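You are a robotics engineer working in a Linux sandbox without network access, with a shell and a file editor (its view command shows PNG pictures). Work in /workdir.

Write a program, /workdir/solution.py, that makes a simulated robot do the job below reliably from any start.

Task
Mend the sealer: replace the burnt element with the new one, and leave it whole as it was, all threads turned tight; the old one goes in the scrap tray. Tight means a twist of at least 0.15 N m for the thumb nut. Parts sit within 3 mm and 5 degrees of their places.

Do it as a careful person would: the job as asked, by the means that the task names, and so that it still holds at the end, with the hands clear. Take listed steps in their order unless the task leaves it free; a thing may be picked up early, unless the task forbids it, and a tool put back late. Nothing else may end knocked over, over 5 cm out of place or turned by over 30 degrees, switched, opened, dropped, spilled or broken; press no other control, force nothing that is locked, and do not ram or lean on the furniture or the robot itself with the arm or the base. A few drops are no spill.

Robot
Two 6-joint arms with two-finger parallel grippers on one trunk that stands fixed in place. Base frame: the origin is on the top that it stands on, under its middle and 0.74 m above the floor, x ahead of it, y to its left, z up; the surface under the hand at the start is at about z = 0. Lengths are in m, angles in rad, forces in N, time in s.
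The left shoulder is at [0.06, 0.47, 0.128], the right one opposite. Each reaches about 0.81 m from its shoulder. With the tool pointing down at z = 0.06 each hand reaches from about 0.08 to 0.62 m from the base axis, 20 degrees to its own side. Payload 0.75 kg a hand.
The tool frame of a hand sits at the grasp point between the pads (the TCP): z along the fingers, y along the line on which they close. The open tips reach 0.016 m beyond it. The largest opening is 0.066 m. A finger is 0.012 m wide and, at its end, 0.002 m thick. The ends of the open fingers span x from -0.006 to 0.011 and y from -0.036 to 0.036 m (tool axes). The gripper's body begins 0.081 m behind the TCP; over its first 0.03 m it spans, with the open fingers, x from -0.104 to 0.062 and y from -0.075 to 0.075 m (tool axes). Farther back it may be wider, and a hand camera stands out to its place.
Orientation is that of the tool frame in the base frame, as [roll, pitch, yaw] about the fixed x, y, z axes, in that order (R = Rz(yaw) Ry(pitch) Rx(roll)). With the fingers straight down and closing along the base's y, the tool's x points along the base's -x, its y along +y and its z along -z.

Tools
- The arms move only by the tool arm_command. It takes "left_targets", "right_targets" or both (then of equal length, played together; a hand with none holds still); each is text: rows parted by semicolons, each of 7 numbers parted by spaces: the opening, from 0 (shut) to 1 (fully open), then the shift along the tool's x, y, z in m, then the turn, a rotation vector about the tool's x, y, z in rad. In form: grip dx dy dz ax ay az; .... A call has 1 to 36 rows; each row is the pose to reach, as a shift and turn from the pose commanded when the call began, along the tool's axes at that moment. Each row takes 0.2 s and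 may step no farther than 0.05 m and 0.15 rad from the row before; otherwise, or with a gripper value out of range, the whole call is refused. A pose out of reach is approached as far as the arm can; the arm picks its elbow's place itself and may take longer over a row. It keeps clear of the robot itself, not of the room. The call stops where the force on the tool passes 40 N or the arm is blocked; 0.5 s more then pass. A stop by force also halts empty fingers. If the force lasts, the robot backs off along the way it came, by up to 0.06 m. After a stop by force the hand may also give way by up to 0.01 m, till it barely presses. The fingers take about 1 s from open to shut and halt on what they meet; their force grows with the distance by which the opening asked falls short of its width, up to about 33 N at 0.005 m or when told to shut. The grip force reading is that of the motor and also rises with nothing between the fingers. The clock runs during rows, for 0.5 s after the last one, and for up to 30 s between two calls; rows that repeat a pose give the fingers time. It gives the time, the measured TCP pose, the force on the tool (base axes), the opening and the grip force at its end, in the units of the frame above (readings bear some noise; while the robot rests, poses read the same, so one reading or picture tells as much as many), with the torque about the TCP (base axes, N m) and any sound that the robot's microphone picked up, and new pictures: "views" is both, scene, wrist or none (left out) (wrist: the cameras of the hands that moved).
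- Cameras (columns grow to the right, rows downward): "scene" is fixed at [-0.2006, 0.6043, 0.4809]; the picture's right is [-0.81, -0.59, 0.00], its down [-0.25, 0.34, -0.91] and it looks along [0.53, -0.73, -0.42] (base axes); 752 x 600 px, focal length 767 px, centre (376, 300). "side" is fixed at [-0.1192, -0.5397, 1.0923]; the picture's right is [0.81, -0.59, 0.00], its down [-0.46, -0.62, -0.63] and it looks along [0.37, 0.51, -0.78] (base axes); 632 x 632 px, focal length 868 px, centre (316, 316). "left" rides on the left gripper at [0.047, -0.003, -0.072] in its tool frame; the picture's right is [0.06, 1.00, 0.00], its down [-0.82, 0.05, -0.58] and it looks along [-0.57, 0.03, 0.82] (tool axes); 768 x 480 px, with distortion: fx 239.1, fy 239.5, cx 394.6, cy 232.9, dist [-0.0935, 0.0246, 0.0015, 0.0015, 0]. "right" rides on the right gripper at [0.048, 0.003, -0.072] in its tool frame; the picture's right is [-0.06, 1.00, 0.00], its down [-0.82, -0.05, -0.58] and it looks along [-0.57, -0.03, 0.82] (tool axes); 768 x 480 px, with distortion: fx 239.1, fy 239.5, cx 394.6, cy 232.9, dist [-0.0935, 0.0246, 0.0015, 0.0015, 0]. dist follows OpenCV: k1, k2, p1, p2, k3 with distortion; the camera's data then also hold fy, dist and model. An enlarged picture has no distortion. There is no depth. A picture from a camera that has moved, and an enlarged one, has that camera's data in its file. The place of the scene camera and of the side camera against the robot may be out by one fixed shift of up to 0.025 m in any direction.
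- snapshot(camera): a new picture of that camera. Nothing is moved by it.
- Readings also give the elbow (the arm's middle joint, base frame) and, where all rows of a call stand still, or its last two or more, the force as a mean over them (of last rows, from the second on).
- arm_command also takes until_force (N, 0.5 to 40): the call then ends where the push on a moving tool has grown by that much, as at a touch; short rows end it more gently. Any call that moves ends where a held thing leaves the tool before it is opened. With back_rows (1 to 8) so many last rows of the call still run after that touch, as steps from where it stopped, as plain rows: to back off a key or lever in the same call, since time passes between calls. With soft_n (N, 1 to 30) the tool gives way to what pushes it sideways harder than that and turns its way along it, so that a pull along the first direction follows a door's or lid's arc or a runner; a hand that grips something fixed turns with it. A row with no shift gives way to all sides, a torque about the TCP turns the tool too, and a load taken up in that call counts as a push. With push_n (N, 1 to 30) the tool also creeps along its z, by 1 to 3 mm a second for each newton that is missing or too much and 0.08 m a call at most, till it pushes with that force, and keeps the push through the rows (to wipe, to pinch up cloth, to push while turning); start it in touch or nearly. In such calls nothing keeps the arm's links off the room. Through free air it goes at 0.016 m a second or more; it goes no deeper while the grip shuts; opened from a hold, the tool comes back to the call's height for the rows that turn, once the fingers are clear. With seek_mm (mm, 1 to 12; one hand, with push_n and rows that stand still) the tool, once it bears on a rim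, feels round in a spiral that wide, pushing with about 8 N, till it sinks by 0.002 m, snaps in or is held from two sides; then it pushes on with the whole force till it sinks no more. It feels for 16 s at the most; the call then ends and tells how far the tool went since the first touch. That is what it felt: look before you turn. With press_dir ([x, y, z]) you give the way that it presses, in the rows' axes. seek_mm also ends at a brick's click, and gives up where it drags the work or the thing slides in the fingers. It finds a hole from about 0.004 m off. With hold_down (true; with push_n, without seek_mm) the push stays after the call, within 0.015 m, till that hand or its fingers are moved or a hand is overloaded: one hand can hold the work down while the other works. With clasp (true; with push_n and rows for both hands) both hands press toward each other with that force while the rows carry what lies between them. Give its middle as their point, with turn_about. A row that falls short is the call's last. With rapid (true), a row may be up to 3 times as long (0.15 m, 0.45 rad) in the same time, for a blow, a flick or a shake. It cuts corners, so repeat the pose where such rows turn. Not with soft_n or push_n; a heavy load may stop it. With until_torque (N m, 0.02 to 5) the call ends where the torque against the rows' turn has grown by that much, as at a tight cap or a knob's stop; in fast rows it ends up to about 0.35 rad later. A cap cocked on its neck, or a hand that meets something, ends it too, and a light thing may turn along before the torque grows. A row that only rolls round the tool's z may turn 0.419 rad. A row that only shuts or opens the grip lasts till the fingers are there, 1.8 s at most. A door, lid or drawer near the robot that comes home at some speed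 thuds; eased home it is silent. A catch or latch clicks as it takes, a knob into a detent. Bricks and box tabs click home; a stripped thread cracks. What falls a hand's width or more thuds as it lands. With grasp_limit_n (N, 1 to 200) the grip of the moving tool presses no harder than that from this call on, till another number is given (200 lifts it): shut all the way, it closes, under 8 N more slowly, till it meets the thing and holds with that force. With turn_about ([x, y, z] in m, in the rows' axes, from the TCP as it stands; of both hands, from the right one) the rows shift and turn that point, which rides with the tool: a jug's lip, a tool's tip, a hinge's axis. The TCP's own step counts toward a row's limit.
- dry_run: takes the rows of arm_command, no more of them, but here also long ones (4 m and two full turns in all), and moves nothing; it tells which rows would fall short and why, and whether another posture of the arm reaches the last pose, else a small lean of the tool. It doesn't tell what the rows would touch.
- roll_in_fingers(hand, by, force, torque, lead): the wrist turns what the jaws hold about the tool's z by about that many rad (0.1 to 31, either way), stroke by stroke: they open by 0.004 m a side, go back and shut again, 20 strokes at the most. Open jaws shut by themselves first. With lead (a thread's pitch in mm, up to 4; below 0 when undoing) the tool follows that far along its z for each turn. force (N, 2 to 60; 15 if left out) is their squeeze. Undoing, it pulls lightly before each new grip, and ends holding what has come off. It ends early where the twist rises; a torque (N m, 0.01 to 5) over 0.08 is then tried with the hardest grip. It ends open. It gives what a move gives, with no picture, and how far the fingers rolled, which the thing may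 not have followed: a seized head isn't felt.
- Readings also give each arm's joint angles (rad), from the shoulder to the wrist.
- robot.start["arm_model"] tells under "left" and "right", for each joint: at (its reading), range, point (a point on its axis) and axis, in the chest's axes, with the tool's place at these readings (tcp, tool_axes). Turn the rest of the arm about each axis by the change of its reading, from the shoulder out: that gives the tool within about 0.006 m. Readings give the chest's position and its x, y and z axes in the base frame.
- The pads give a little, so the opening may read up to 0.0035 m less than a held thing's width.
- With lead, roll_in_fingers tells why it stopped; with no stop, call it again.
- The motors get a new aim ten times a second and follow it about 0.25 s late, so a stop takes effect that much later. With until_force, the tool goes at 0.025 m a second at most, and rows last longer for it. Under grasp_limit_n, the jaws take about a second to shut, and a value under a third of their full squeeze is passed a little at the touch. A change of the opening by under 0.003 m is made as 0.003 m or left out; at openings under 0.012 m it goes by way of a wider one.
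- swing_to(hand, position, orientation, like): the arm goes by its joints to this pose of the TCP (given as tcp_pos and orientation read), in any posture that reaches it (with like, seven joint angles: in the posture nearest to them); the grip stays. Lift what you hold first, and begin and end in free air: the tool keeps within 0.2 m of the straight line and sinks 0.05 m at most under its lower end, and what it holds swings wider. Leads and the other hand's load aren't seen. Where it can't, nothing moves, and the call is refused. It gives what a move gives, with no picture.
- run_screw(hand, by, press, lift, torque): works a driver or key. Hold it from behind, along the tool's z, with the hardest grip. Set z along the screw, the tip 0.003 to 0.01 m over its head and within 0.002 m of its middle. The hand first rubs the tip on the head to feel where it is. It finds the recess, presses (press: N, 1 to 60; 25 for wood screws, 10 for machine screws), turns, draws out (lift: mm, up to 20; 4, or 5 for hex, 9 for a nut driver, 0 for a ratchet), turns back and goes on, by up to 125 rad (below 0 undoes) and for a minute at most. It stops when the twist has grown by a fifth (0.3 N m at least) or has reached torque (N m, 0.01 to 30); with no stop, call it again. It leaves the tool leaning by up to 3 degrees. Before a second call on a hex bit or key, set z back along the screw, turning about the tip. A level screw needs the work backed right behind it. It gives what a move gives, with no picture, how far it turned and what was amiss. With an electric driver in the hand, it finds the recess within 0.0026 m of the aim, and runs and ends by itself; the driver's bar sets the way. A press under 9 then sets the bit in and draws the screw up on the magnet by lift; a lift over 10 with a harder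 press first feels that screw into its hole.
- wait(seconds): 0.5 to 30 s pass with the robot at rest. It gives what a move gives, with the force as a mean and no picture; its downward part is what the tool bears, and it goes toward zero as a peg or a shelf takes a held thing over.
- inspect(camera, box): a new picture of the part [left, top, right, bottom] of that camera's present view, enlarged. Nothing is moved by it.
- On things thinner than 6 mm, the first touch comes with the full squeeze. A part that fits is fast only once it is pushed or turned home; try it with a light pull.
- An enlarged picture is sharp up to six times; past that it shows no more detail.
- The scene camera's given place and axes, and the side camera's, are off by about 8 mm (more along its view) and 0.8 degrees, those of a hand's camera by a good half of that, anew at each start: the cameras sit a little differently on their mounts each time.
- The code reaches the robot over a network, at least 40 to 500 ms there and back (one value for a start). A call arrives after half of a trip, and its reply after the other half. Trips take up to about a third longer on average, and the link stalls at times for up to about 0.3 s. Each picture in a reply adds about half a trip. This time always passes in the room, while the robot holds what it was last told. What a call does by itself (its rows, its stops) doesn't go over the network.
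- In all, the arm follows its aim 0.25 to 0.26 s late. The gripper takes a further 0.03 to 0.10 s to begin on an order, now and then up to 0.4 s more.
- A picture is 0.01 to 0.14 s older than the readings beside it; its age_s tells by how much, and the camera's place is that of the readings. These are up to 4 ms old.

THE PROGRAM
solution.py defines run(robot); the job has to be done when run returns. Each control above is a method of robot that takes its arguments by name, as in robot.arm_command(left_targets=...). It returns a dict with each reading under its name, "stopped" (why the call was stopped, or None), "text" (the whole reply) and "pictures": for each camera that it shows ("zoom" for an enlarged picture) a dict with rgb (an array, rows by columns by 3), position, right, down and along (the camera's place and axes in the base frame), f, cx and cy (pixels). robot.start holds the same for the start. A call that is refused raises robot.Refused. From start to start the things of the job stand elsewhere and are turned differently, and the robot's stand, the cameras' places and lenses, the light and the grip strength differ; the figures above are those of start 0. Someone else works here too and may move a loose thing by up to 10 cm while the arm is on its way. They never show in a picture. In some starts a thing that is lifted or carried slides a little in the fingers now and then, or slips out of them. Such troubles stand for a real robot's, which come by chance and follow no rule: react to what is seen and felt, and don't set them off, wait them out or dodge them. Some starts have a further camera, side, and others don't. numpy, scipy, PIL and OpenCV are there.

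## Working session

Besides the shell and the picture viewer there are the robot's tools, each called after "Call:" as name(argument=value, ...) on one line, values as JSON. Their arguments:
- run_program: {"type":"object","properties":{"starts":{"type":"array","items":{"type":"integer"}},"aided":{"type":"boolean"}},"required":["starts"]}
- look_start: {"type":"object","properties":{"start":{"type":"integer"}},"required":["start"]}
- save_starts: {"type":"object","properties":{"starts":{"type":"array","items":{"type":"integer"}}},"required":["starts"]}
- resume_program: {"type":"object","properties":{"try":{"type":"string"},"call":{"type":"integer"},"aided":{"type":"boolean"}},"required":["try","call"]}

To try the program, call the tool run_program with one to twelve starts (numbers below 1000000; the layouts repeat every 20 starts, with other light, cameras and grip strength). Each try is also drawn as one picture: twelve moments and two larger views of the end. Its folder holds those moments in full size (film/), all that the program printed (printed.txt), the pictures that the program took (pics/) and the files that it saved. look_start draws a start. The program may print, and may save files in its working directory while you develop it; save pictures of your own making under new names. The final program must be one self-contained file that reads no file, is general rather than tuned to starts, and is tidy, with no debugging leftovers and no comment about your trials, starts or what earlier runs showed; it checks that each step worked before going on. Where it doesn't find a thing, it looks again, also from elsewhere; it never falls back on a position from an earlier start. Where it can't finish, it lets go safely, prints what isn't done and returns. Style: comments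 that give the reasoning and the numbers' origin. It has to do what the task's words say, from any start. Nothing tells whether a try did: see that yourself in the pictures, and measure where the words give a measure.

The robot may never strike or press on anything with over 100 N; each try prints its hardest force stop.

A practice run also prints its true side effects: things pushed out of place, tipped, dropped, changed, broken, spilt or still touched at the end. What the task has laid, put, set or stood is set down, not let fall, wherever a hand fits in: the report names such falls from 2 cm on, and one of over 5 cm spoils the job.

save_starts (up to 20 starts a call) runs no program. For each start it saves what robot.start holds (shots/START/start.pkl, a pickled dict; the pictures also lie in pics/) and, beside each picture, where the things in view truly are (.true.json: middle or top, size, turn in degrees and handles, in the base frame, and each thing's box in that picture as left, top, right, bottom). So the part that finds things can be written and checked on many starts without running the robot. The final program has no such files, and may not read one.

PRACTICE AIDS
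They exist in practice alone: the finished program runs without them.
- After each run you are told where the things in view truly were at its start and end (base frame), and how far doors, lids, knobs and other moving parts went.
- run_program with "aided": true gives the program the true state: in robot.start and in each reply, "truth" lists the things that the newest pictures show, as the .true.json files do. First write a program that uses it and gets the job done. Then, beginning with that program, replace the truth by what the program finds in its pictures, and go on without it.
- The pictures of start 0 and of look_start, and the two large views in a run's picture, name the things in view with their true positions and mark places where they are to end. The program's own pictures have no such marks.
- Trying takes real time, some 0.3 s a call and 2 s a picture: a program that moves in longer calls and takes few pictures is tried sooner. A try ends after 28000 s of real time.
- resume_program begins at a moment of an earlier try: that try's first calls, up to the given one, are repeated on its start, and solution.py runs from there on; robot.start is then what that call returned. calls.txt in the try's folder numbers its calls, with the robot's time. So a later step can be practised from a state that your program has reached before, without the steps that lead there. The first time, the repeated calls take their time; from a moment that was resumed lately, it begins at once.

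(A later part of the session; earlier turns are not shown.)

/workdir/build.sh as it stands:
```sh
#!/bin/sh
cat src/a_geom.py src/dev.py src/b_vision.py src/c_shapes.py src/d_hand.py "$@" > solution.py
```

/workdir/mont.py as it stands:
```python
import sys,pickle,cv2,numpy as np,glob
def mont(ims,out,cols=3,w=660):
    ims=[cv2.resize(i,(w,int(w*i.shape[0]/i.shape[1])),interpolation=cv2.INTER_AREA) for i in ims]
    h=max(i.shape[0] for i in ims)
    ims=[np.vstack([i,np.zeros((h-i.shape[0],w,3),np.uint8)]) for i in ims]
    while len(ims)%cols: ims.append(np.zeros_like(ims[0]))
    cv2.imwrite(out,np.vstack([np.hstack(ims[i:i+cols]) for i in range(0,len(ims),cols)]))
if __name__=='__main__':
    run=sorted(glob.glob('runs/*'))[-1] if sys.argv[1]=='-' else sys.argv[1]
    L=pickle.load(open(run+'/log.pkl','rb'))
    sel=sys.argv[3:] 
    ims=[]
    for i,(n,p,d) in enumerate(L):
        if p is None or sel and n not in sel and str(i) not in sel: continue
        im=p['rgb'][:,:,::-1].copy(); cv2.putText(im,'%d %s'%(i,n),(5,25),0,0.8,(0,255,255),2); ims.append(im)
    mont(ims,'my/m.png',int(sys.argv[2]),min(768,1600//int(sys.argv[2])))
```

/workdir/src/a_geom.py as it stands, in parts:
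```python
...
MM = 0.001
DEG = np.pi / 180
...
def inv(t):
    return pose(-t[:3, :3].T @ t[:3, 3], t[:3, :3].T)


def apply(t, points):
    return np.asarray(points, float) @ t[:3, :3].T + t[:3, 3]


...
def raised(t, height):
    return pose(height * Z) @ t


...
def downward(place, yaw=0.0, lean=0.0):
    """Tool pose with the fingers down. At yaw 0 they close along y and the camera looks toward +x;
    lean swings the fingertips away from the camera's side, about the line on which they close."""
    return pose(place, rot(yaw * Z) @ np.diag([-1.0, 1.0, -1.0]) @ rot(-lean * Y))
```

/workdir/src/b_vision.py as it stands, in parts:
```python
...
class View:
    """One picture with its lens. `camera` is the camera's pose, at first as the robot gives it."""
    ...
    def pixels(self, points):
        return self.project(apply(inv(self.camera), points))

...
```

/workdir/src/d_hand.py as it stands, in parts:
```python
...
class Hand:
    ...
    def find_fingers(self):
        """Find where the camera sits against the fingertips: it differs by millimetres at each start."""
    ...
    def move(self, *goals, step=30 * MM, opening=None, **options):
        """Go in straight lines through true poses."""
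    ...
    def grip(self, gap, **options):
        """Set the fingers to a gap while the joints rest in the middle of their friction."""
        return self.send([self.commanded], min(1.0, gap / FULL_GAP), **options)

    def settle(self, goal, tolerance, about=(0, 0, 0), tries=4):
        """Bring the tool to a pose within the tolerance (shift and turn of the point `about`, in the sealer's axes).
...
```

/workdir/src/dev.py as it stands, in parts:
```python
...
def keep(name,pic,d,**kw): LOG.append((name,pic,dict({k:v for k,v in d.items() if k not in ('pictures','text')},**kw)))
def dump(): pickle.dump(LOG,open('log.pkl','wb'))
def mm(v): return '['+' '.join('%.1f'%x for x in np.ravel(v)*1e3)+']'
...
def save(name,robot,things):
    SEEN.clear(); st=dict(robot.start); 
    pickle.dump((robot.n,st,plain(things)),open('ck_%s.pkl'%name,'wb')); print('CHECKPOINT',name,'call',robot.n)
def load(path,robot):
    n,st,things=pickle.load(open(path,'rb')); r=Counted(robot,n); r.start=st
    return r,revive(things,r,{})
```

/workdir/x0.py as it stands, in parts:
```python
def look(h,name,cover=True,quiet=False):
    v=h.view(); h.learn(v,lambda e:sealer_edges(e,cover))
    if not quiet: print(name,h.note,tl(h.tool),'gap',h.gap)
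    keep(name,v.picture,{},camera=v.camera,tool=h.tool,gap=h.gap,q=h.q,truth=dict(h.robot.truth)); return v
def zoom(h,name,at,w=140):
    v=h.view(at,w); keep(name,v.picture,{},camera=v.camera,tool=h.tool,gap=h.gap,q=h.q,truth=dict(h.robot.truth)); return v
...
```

View /workdir/my/m.png

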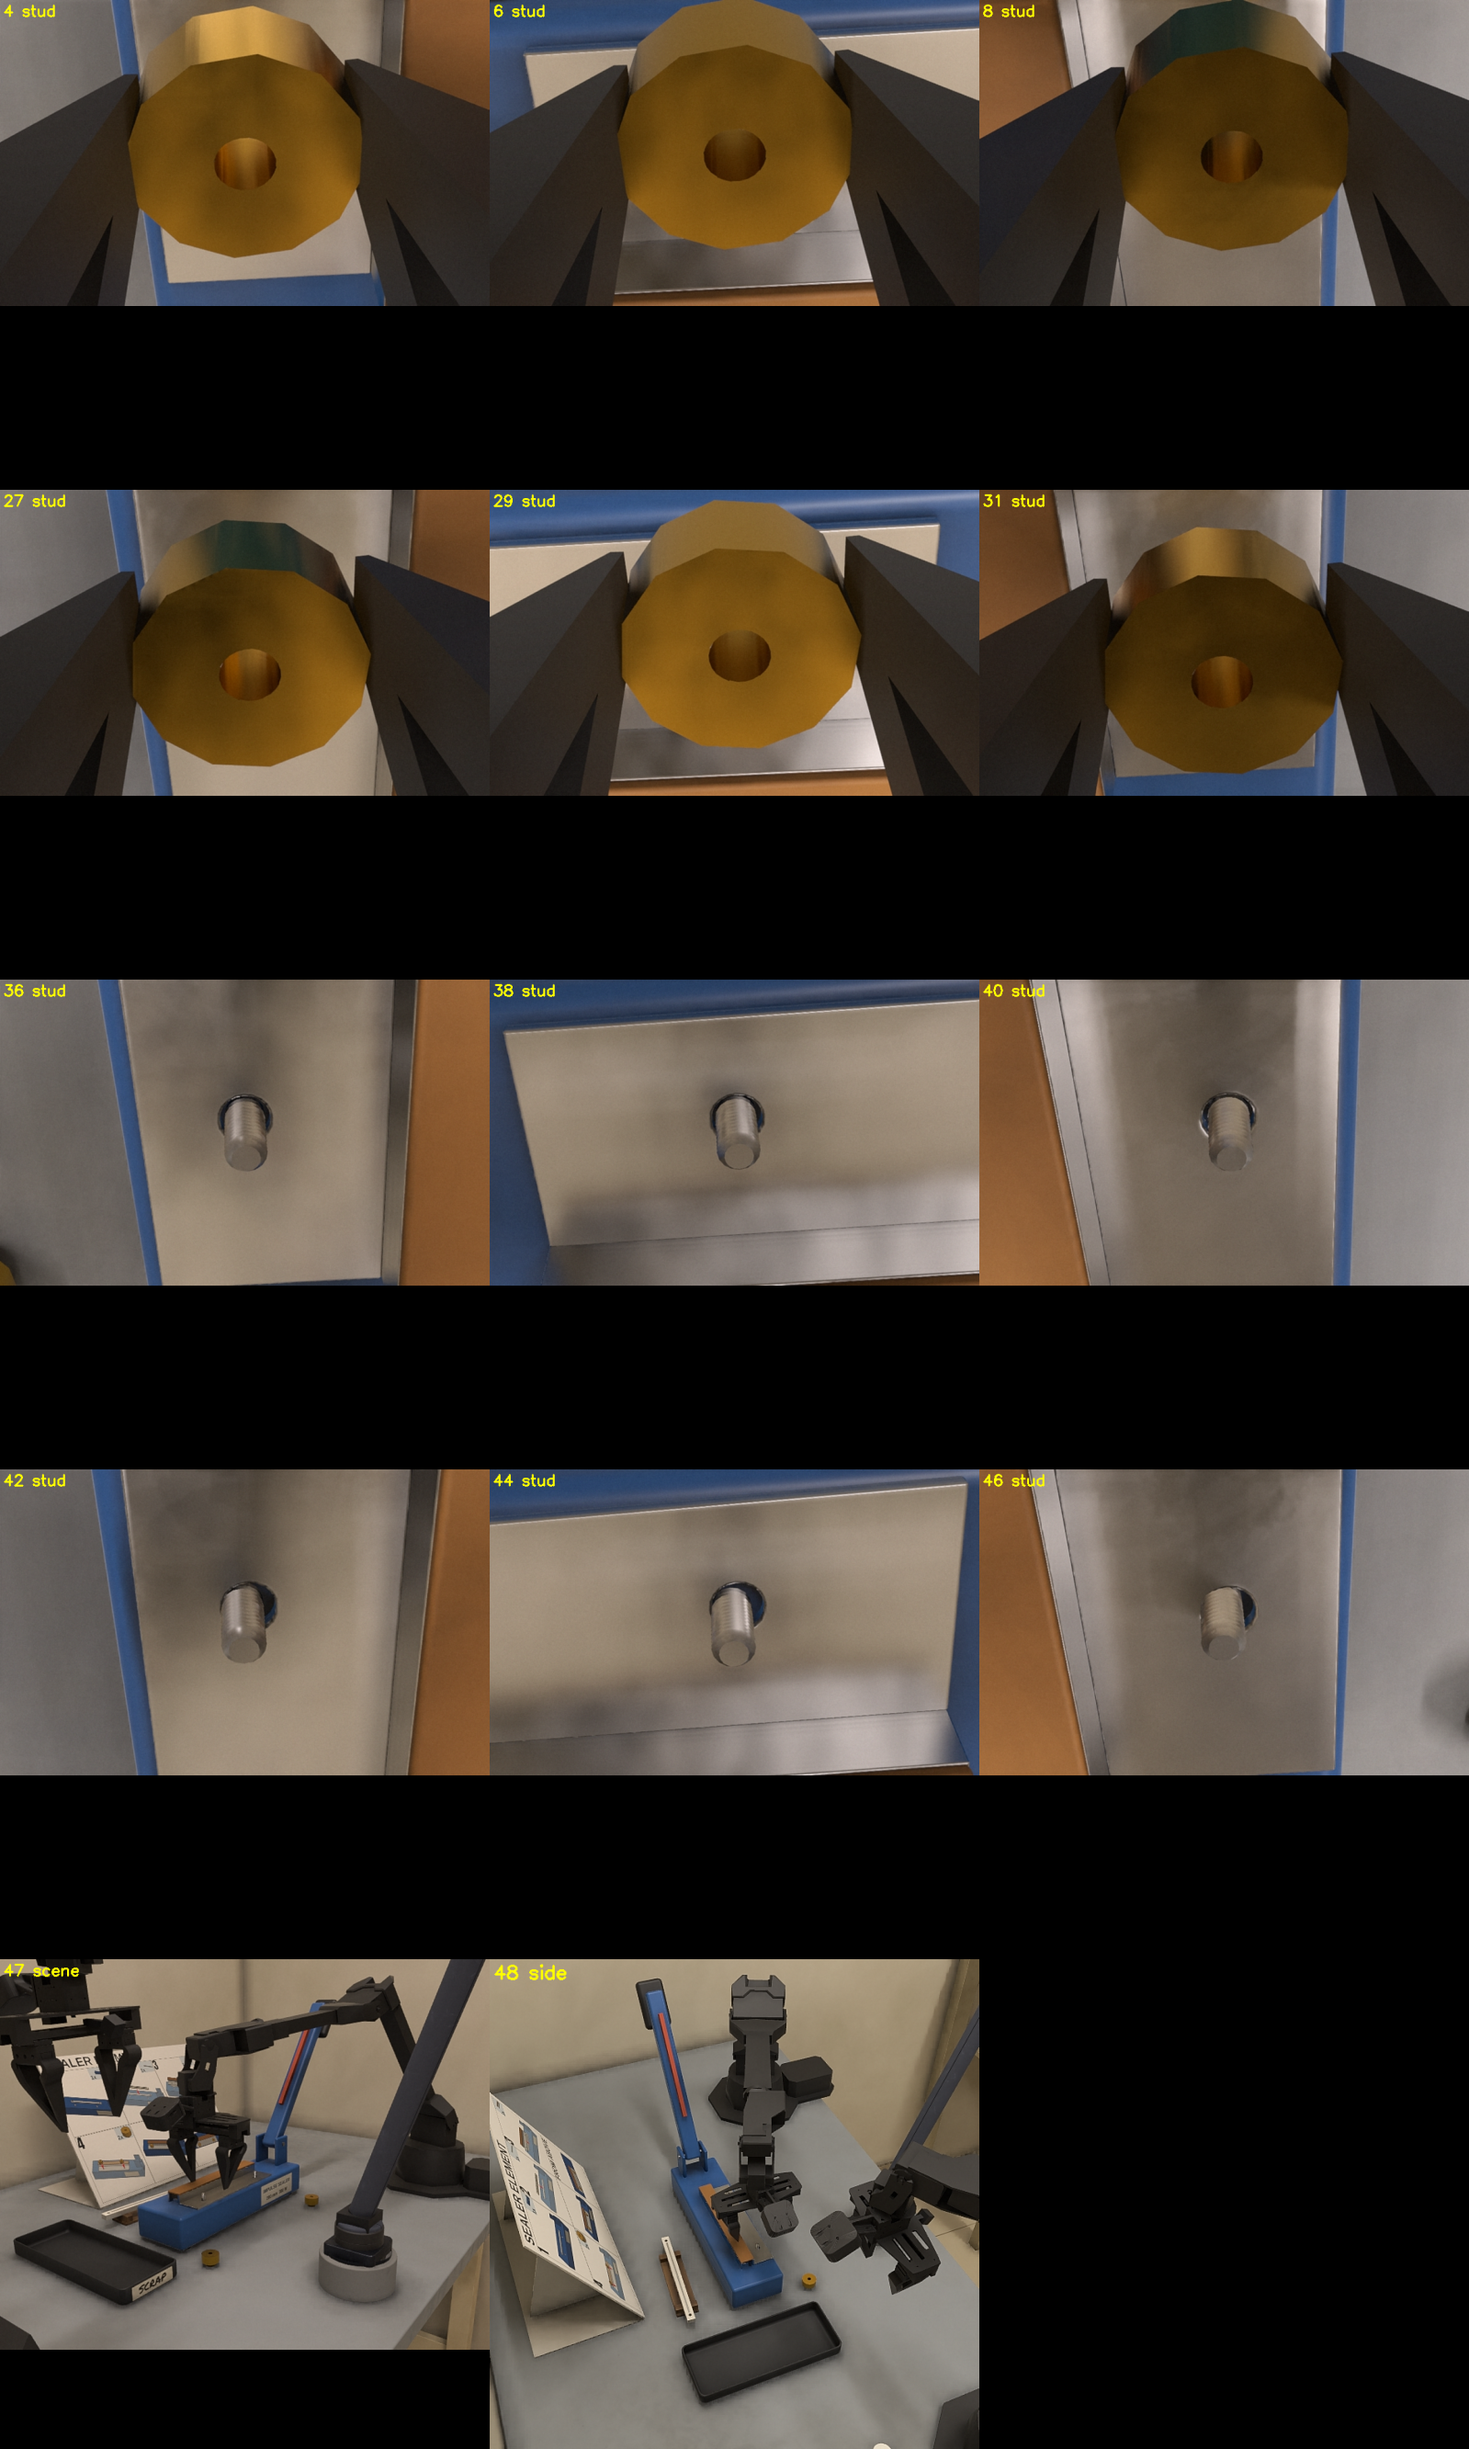

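```bash
cd /workdir; cat >> x0.py <<'E'
def outside(robot,S,at,name,w=200):
    for b in ('scene','side'):
        if b in robot.start['pictures']:
            v=View(robot.start['pictures'][b]); c=v.pixels(apply(S,at)); box=[int(x) for x in np.r_[c-[w/2,w/3],c+[w/2,w/3]]]
            keep(name,robot.inspect(camera=b,box=box)['pictures']['zoom'],{})
def tr(robot,*names):
    for k,t in robot.truth.items():
        if any(n in k for n in names) and 'tilt' in t: print('    truth',k,mm(t['centre']),t['yaw'],t['tilt'],mm(t['foot_top_z']))
E
cat > x4.py <<'E'
def run(robot):
    robot,(R,L)=load('/workdir/runs/010_start3/ck_bare.pkl',robot); S=inv(R.from_base)
    try:
        g=downward([0,0,.085],90*DEG)
        R.move(raised(g,.03),opening=40/66); look(R,'above'); R.settle(raised(g,.03),tol)
        R.move(g,step=5*MM); R.settle(g,tol); look(R,'at'); R.grip(0); look(R,'gripped'); tr(robot,'cover')
        save('cover',robot,[R,L])
        for h in (5,10,15,30):
            R.move(raised(g,h*MM),step=3*MM); print(R.force); look(R,'up',False); tr(robot,'cover')
        outside(robot,S,[0,0,.08],'out')
        spot=np.array([-.11,0,0])
        R.move(raised(g,.05),downward(spot+.135*Z,90*DEG)); look(R,'aside',False)
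        R.move(downward(spot+.04*Z,90*DEG)); look(R,'aside',False);R.move(downward(spot+.027*Z,90*DEG),step=3*MM); look(R,'down',False); tr(robot,'cover')
        R.grip(.04); look(R,'down',False); tr(robot,'cover'); R.move(downward(spot+.135*Z,90*DEG))
        save('open',robot,[R,L])
        for yaw,at in ((90,[0,-.05]),(90,[0,.04]),(0,[-.03,.08]),(0,[-.03,-.08]),(-90,[0,-.04])):
            R.move(downward([*at,.12],yaw*DEG),opening=1); look(R,'bare',False); zoom(R,'end',[0,np.sign(at[1])*.088,.07],200)
        R.move(downward([-.1,-.1,.2])); outside(robot,S,[0,0,.06],'out');outside(robot,S,[-.1,0,.01],'out')
    finally: dump()
E
sh build.sh x0.py x4.py
```

```text
(no output)
```

Call:
resume_program(try="010_start3", call=212, aided=true)

```text
start 3: the program ran to its end; ended at 389 s after 50 calls; force stops 0; side effects: none; picture: runs/011_start3/film.png
truly, at the start (base frame, m): new element middle [0.408, -0.015, 0.021], turned -95.0 degrees; element cover middle [0.278, -0.065, 0.067], turned -90.0 degrees; thumb nut middle [0.263, 0.005, 0.07], turned -90.0 degrees; thumb nut middle [0.263, -0.135, 0.07], turned -90.0 degrees; burnt element middle [0.297, -0.065, 0.069], turned -90.0 degrees; scrap top [0.327, 0.175, 0.004], turned -90.0 degrees; spare sealer arm middle [0.297, -0.35, 0.25], turned to 125.0 degrees (shut 0.0, open 125.0); spare sealer middle [0.291, -0.09, 0.056], turned -90.0 degrees; scrap tray middle [0.327, 0.175, 0.013], turned -90.0 degrees; element rest middle [0.408, -0.015, 0.008], turned -95.0 degrees; leaflet middle [0.587, -0.172, 0.133], turned -89.0 degrees; bottle cap middle [0.237, 0.405, 0.011], turned 90.0 degrees; refill bottle middle [0.327, 0.465, 0.07], turned -168.0 degrees
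truly, at the end (base frame, m): new element middle [0.408, -0.015, 0.021], turned -95.0 degrees; element cover middle [0.17, -0.066, 0.009], turned -89.0 degrees; thumb nut middle [0.19, 0.075, 0.009], turned 98.0 degrees; thumb nut middle [0.188, -0.207, 0.009], turned 22.0 degrees; burnt element middle [0.297, -0.065, 0.069], turned -90.0 degrees; scrap top [0.327, 0.175, 0.004], turned -90.0 degrees; spare sealer middle [0.291, -0.09, 0.056], turned -90.0 degrees; spare sealer arm middle [0.297, -0.35, 0.25], turned to 125.0 degrees (shut 0.0, open 125.0); bottle cap middle [0.237, 0.405, 0.011], turned 90.0 degrees; scrap tray middle [0.327, 0.175, 0.013], turned -90.0 degrees; refill bottle middle [0.327, 0.465, 0.07], turned -168.0 degrees; bottle cap middle [0.237, 0.465, 0.011], turned 90.0 degrees; element rest middle [0.408, -0.015, 0.008], turned -95.0 degrees; refill bottle middle [0.412, 0.465, 0.07], turned -121.0 degrees; bottle cap middle [0.237, 0.525, 0.011], turned 90.0 degrees; leaflet middle [0.587, -0.172, 0.133], turned -89.0 degrees
truly, parts that move: spare sealer arm turns from 0 (shut) to 125 (open) degrees: 125 at the start, 125 to 125 on the way, 125 at the end
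above share 0.84 n 164 reach 6 moved [-1.2 0.3 0.0] [-0.0 1.9 116.4][-0.2 0.5] gap 0.0396
  settle 2.5 [0.0 0.0 0.0 -5.2 8.2 -16.5] miss [0.3 -0.8 2.3 -0.1 0.2 -0.9] -> 1.0
  settle 1.5 [0.0 0.0 0.0 0.0 -5.4 9.6] miss [1.7 -0.2 2.2 -1.4 -5.5 6.6] -> 1.5
  settle 1.5 [0.0 -3.6 0.0 -4.2 3.1 27.8] miss [1.2 -6.2 2.3 -4.0 5.9 0.1] -> 2.3
  settle 2.4 [0.0 4.8 0.0 0.0 -9.0 14.0] miss [0.9 0.9 2.7 3.4 -2.2 -3.3] -> 1.4
  settle 1.4 [0.0 0.0 0.0 -4.5 0.0 19.2] miss [0.7 0.2 0.0 6.2 -0.6 -0.1] -> 2.1
at share 0.70 n 122 reach 6 moved [0.7 -0.3 0.2] [-0.8 0.2 83.8][0.5 0.2] gap 0.0396
gripped share 0.30 n 46 reach 6 moved [0.0 0.0 0.0] [-0.2 -0.4 83.8][0.7 0.1] gap 0.0246
    truth element cover [278.0 -64.0 67.0] -91.0 0 [58.0 77.0]
CHECKPOINT cover call 223
[-1.4 -2.7 -6.6]
up share 0.46 n 29 reach 6 moved [0.0 0.0 0.0] [0.2 -1.6 87.7][-0.3 -0.1] gap 0.0245
    truth element cover [278.0 -66.0 72.0] -89.0 1 [62.0 81.0]
[ 1.4 -0.7 -8. ]
up share 0.48 n 31 reach 7 moved [0.0 0.0 0.0] [0.1 -1.2 94.0][-0.3 -0.4] gap 0.0245
    truth element cover [278.0 -65.0 78.0] -89.0 1 [67.0 88.0]
[ 0.7 -0.3 -7.2]
up share 0.51 n 32 reach 7 moved [0.2 0.0 0.2] [-1.0 -0.9 99.1][-0.1 -0.6] gap 0.0245
    truth element cover [277.0 -65.0 83.0] -89.0 1 [72.0 93.0]
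[ 0.8  2.7 -5.6]
up share 0.44 n 30 reach 6 moved [0.0 0.0 0.0] [-1.7 -1.5 114.0][-0.4 -0.0] gap 0.0245
    truth element cover [276.0 -65.0 98.0] -89.0 1 [88.0 108.0]
aside share 0.79 n 31 reach 9 moved [-1.0 -0.4 -1.4] [-111.7 0.4 134.5][0.1 -0.2] gap 0.0245
aside share 1.00 n 1 reach 17 moved [0.0 0.0 0.0] [-108.8 -3.2 39.1][0.0 0.1] gap 0.0245
down share 0.00 n 0 reach 23 moved [0.0 0.0 0.0] [-109.3 -0.5 25.8][-0.0 -0.3] gap 0.0245
    truth element cover [170.0 -66.0 10.0] -89.0 0 [0.0 19.0]
down share 1.00 n 12 reach 25 moved [0.0 0.0 0.0] [-109.6 -0.3 25.6][-0.0 -0.3] gap 0.0405
    truth element cover [170.0 -66.0 9.0] -89.0 0 [0.0 19.0]
CHECKPOINT open call 242
bare share 1.00 n 146 reach 15 moved [0.6 0.4 1.5] [-0.1 -51.5 119.8][0.1 -0.1] gap 0.066
bare share 1.00 n 103 reach 9 moved [-0.3 0.1 -0.0] [-1.4 36.8 116.5][-0.3 -0.3] gap 0.066
bare share 0.86 n 60 reach 13 moved [-0.2 0.7 -0.1] [-30.6 80.8 117.4][-0.3 -0.4] gap 0.066
bare share 0.92 n 69 reach 14 moved [0.1 -0.3 -0.8] [-32.2 -79.9 122.3][0.2 0.3] gap 0.066
bare share 0.98 n 123 reach 13 moved [-0.1 0.5 1.2] [-0.8 -41.5 120.8][-0.3 0.1] gap 0.066
```

```bash
cd /workdir; python3 mont.py - 3 at gripped 6 out down; cp my/m.png my/m1.png;  python3 mont.py - 3 bare end
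```

```text
(no output)
```

View /workdir/my/m1.png

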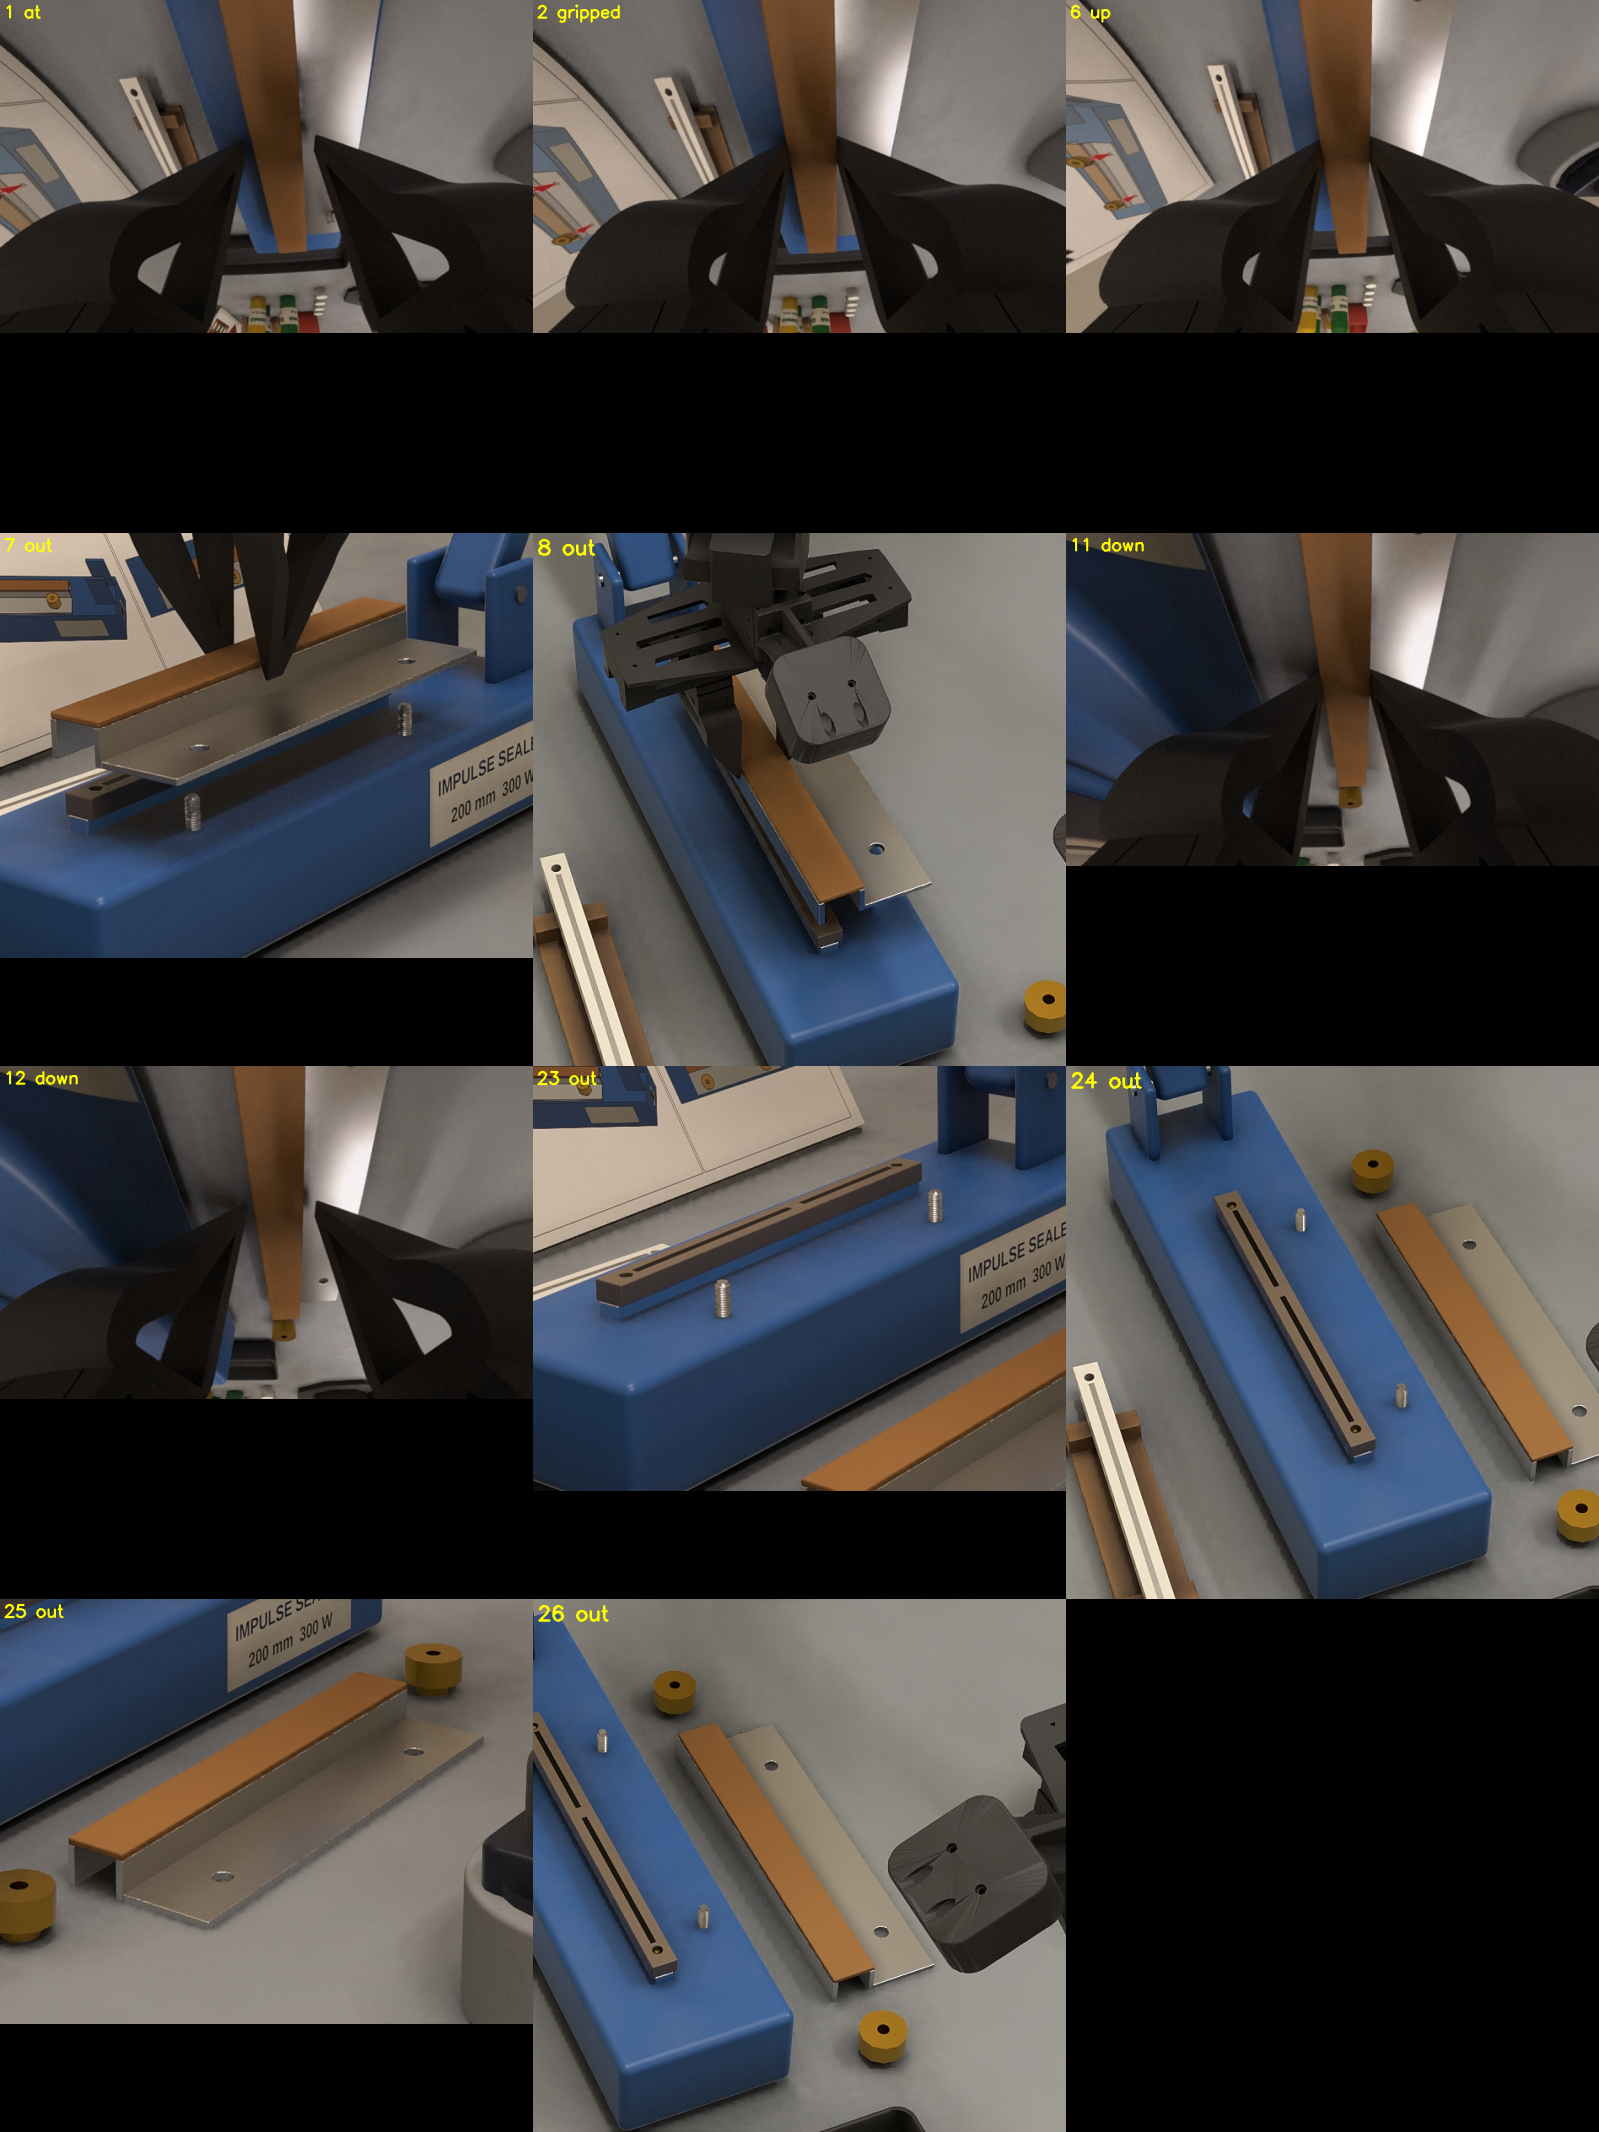

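View /workdir/my/m.png

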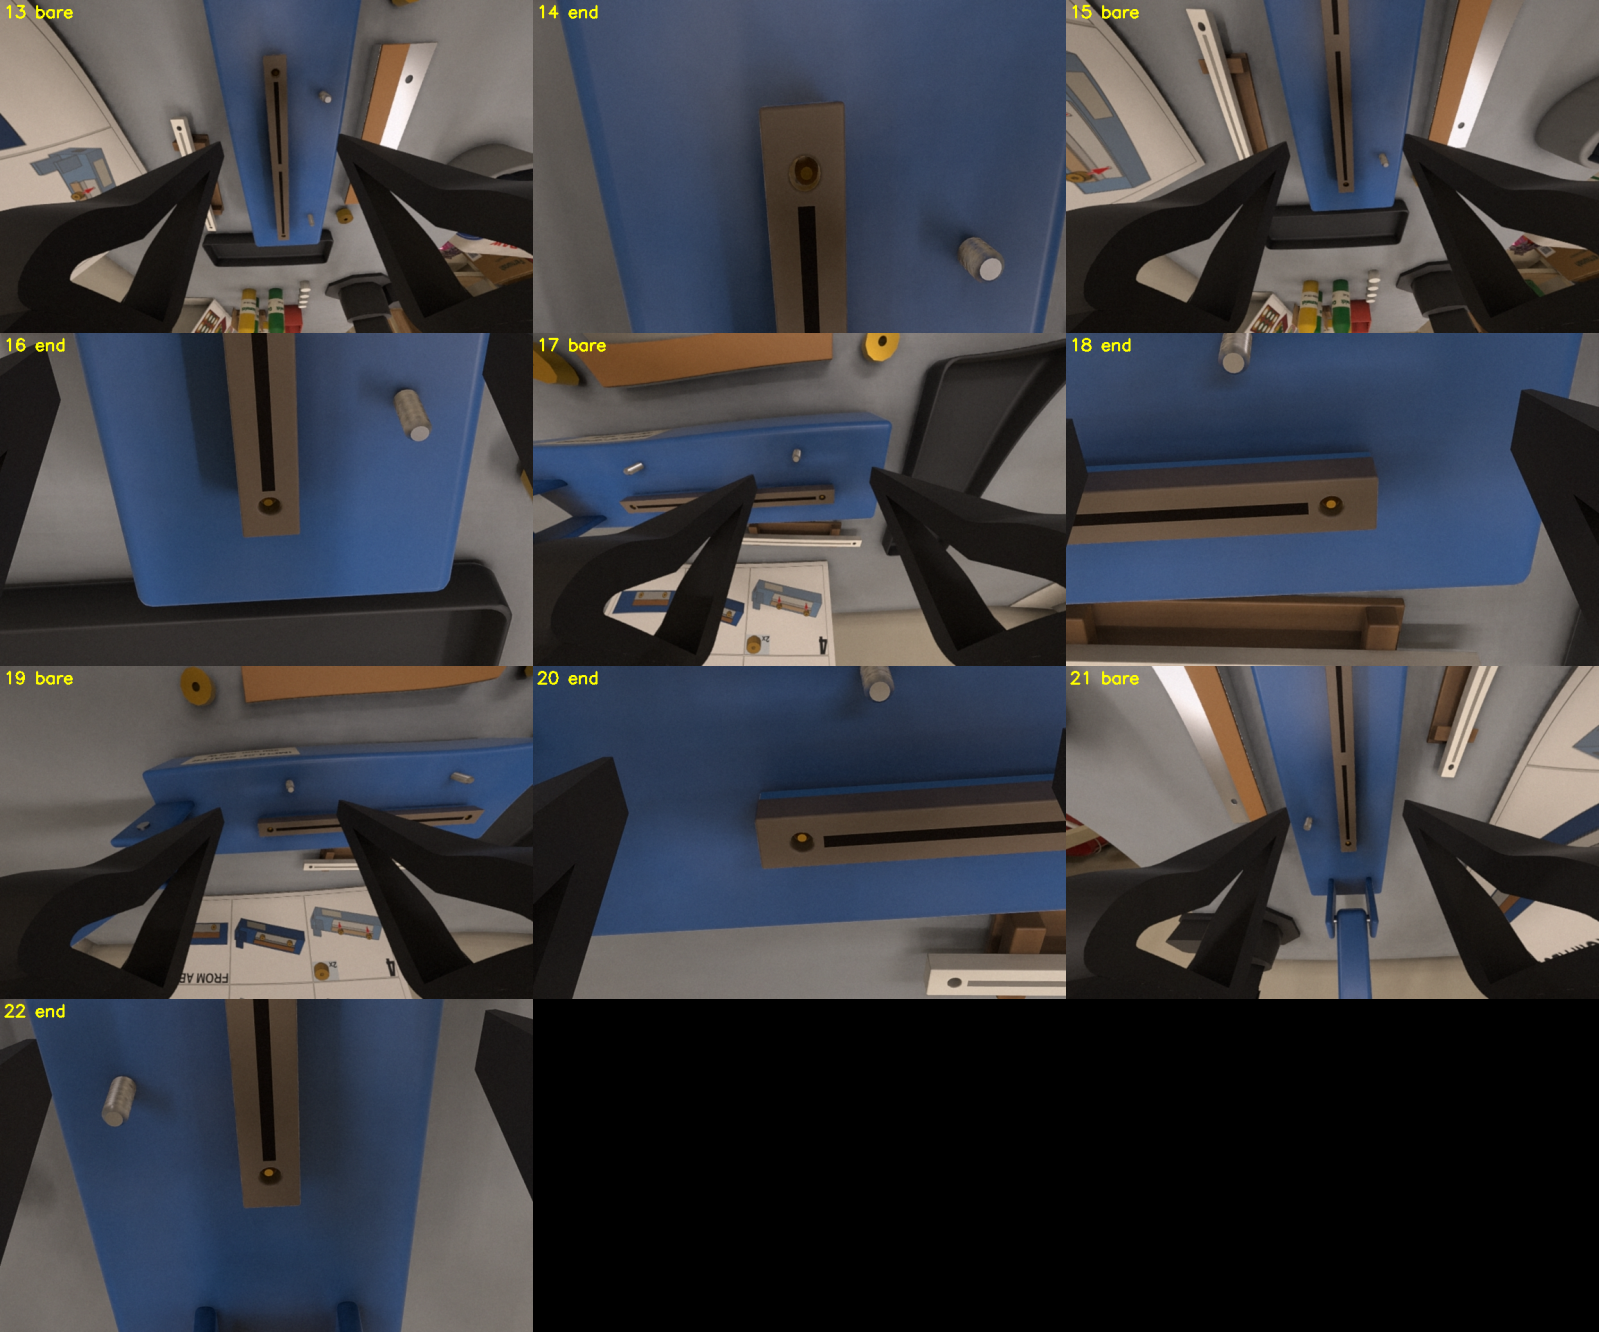

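```bash
cd /workdir; cat > x5.py <<'E'
def run(robot):
    robot,(R,L)=load('/workdir/runs/011_start3/ck_open.pkl',robot); S=inv(R.from_base)
    try:
        R.move(downward([-.1,-.1,.2],90*DEG),downward([-.13,-.22,.2]),opening=1)
        L.move(downward([-.13,.2,.18])); L.find_fingers()
        L.move(downward([-.02,.1,.17],-90*DEG)); look(L,'first',False)
        g=downward([0,.025,.0815],-90*DEG)
        L.move(raised(g,.04),opening=30/66); look(L,'above',False); L.move(raised(g,.02)); look(L,'above',False); L.settle(raised(g,.02),tol,tries=2)
        L.move(g,step=5*MM); L.settle(g,tol,tries=2); look(L,'at',False); L.grip(0); look(L,'gripped',False); tr(robot,'burnt')
        save('burnt',robot,[R,L])
        for h in (5,10,30):
            L.move(raised(g,h*MM),step=3*MM); print(L.force); look(L,'up',False); tr(robot,'burnt')
        outside(robot,S,[0,0,.08],'out')
        spot=np.array([.005,.24,0])
        L.move(raised(g,.05),downward([0,.2,.135],-90*DEG),downward(spot+.135*Z,-180*DEG)); look(L,'aside',False)
        L.move(downward(spot+.04*Z,-180*DEG)); look(L,'aside',False);L.move(downward(spot+.022*Z,-180*DEG),step=3*MM); look(L,'down',False); tr(robot,'burnt')
        L.grip(.03); look(L,'down',False); tr(robot,'burnt'); L.move(downward(spot+.135*Z,-180*DEG)); look(L,'left',False)
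        L.move(downward([-.1,.32,.25]),opening=1)
        save('empty',robot,[R,L])
        for yaw,at in ((90,[0,-.075]),(90,[0,.06]),(0,[-.03,.08]),(0,[-.03,-.08]),(-90,[0,-.04])):
            R.move(downward([*at,.10],yaw*DEG),opening=1); look(R,'bare',False); zoom(R,'end',[0,np.sign(at[1])*.088,.066],130)
        R.move(downward([-.1,-.1,.2])); outside(robot,S,[0,0.088,.06],'out',100)
    finally: dump()
E
sh build.sh x0.py x5.py
```

```text
(no output)
```

Call:
resume_program(try="011_start3", call=242, aided=true)

```text
start 3: the program ran to its end; ended at 440 s after 54 calls; force stops 0; side effects: none; picture: runs/012_start3/film.png
truly, at the start (base frame, m): new element middle [0.408, -0.015, 0.021], turned -95.0 degrees; element cover middle [0.278, -0.065, 0.067], turned -90.0 degrees; thumb nut middle [0.263, 0.005, 0.07], turned -90.0 degrees; thumb nut middle [0.263, -0.135, 0.07], turned -90.0 degrees; burnt element middle [0.297, -0.065, 0.069], turned -90.0 degrees; scrap top [0.327, 0.175, 0.004], turned -90.0 degrees; spare sealer arm middle [0.297, -0.35, 0.25], turned to 125.0 degrees (shut 0.0, open 125.0); spare sealer middle [0.291, -0.09, 0.056], turned -90.0 degrees; scrap tray middle [0.327, 0.175, 0.013], turned -90.0 degrees; element rest middle [0.408, -0.015, 0.008], turned -95.0 degrees; leaflet middle [0.587, -0.172, 0.133], turned -89.0 degrees; bottle cap middle [0.237, 0.405, 0.011], turned 90.0 degrees; refill bottle middle [0.327, 0.465, 0.07], turned -168.0 degrees
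truly, at the end (base frame, m): new element middle [0.408, -0.015, 0.021], turned -95.0 degrees; element cover middle [0.17, -0.066, 0.009], turned -89.0 degrees; thumb nut middle [0.19, 0.075, 0.009], turned 98.0 degrees; thumb nut middle [0.188, -0.207, 0.009], turned 22.0 degrees; burnt element middle [0.278, 0.174, 0.021], turned -180.0 degrees; scrap top [0.327, 0.175, 0.004], turned -90.0 degrees; spare sealer middle [0.275, -0.121, 0.056], turned -82.0 degrees; spare sealer arm middle [0.319, -0.377, 0.25], turned to 125.0 degrees (shut 0.0, open 125.0); bottle cap middle [0.237, 0.405, 0.011], turned 90.0 degrees; scrap tray middle [0.327, 0.175, 0.013], turned -90.0 degrees; refill bottle middle [0.327, 0.465, 0.07], turned -168.0 degrees; bottle cap middle [0.237, 0.465, 0.011], turned 90.0 degrees; element rest middle [0.408, -0.015, 0.008], turned -95.0 degrees; refill bottle middle [0.412, 0.465, 0.07], turned -121.0 degrees; bottle cap middle [0.237, 0.525, 0.011], turned 90.0 degrees; leaflet middle [0.587, -0.172, 0.133], turned -89.0 degrees
truly, parts that move: spare sealer arm turns from 0 (shut) to 125 (open) degrees: 125 at the start, 125 to 125 on the way, 125 at the end
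fingers left [0.8 6.6 -2.5][-0.1 0.1 0.3] 0.99
first share 1.00 n 204 reach 30 moved [-3.0 0.0 1.5] [-22.3 101.6 171.6][-1.2 -1.3] gap 0.066
above share 0.98 n 102 reach 24 moved [0.4 0.1 -0.6] [0.7 25.1 121.5][-0.1 0.1] gap 0.03
above share 0.99 n 95 reach 7 moved [-0.0 0.1 0.1] [0.7 24.5 97.6][-0.4 0.5] gap 0.03
  settle 2.2 [0.0 0.0 -13.3 0.0 15.0 55.4] miss [0.1 -1.0 -15.9 -0.1 12.1 0.8] -> 2.8
  settle 2.7 [0.0 0.0 17.8 0.0 -14.4 -6.6] miss [-0.3 2.9 -15.3 1.8 9.6 2.7] -> 1.7
  settle 2.5 [0.0 0.0 -15.5 2.7 18.4 59.4] miss [0.8 -0.8 -17.2 5.0 9.1 1.7] -> 4.0
  settle 3.8 [0.0 0.0 18.7 -7.2 -10.9 -18.9] miss [-0.1 1.9 -4.8 -3.1 -0.2 -2.2] -> 1.5
at share 0.97 n 89 reach 8 moved [0.2 0.2 -0.1] [1.3 24.6 81.7][-0.1 0.4] gap 0.03
gripped share 0.97 n 73 reach 7 moved [0.3 0.2 -0.0] [0.8 24.8 81.2][-0.2 0.5] gap 0.0131
    truth burnt element [297.0 -65.0 69.0] -90.0 0 [64.0 73.0]
CHECKPOINT burnt call 259
[  9.4 -20.6   1.7]
up share 0.99 n 72 reach 7 moved [0.0 0.1 -0.0] [0.3 24.9 81.3][-0.3 0.5] gap 0.0129
    truth burnt element [297.0 -65.0 69.0] -90.0 0 [64.0 73.0]
[-3.2  8.2 -6.7]
up share 0.99 n 74 reach 7 moved [-0.3 -0.0 0.1] [0.6 24.4 91.8][-0.2 0.2] gap 0.0129
    truth burnt element [297.0 -66.0 79.0] -90.0 0 [74.0 84.0]
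[-9.6 20.6 -5.8]
up share 0.91 n 72 reach 7 moved [0.1 0.2 0.2] [0.8 24.5 112.5][0.2 -0.2] gap 0.0129
    truth burnt element [297.0 -66.0 100.0] -90.0 1 [94.0 105.0]
aside share 1.00 n 39 reach 28 moved [1.4 0.3 -0.6] [7.0 241.0 135.6][0.2 -0.5] gap 0.0129
aside share 0.00 n 0 reach 28 moved [0.0 0.0 0.0] [4.9 241.0 42.2][-0.2 -0.4] gap 0.0129
down share 0.00 n 0 reach 30 moved [0.0 0.0 0.0] [5.4 239.0 29.2][0.0 -0.6] gap 0.0129
    truth burnt element [278.0 174.0 21.0] -180.0 7 [4.0 37.0]
down share 0.00 n 0 reach 30 moved [0.0 0.0 0.0] [3.7 239.4 22.4][-0.1 -0.4] gap 0.0299
    truth burnt element [278.0 174.0 21.0] -180.0 7 [4.0 37.0]
left share 1.00 n 28 reach 18 moved [0.1 -0.0 -0.0] [3.8 241.1 131.7][-0.0 -0.4] gap 0.0299
CHECKPOINT empty call 278
bare share 1.00 n 154 reach 17 moved [0.7 0.3 1.4] [-0.9 -75.9 101.3][-0.1 -0.0] gap 0.066
bare share 1.00 n 82 reach 13 moved [0.0 0.2 0.1] [-1.1 61.3 97.5][-0.2 -0.2] gap 0.066
bare share 0.94 n 50 reach 14 moved [-0.3 0.7 -0.2] [-32.6 80.7 96.9][-0.3 -0.2] gap 0.066
bare share 0.16 n 10 reach 15 moved [0.0 0.0 0.0] [-28.8 -80.4 103.1][0.3 0.5] gap 0.066
bare share 0.17 n 19 reach 20 moved [0.0 0.0 0.0] [-0.6 -41.8 99.1][-0.1 -0.2] gap 0.066
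```

```bash
cd /workdir; python3 mont.py - 3 gripped down left bare end out
```

```text
(no output)
```

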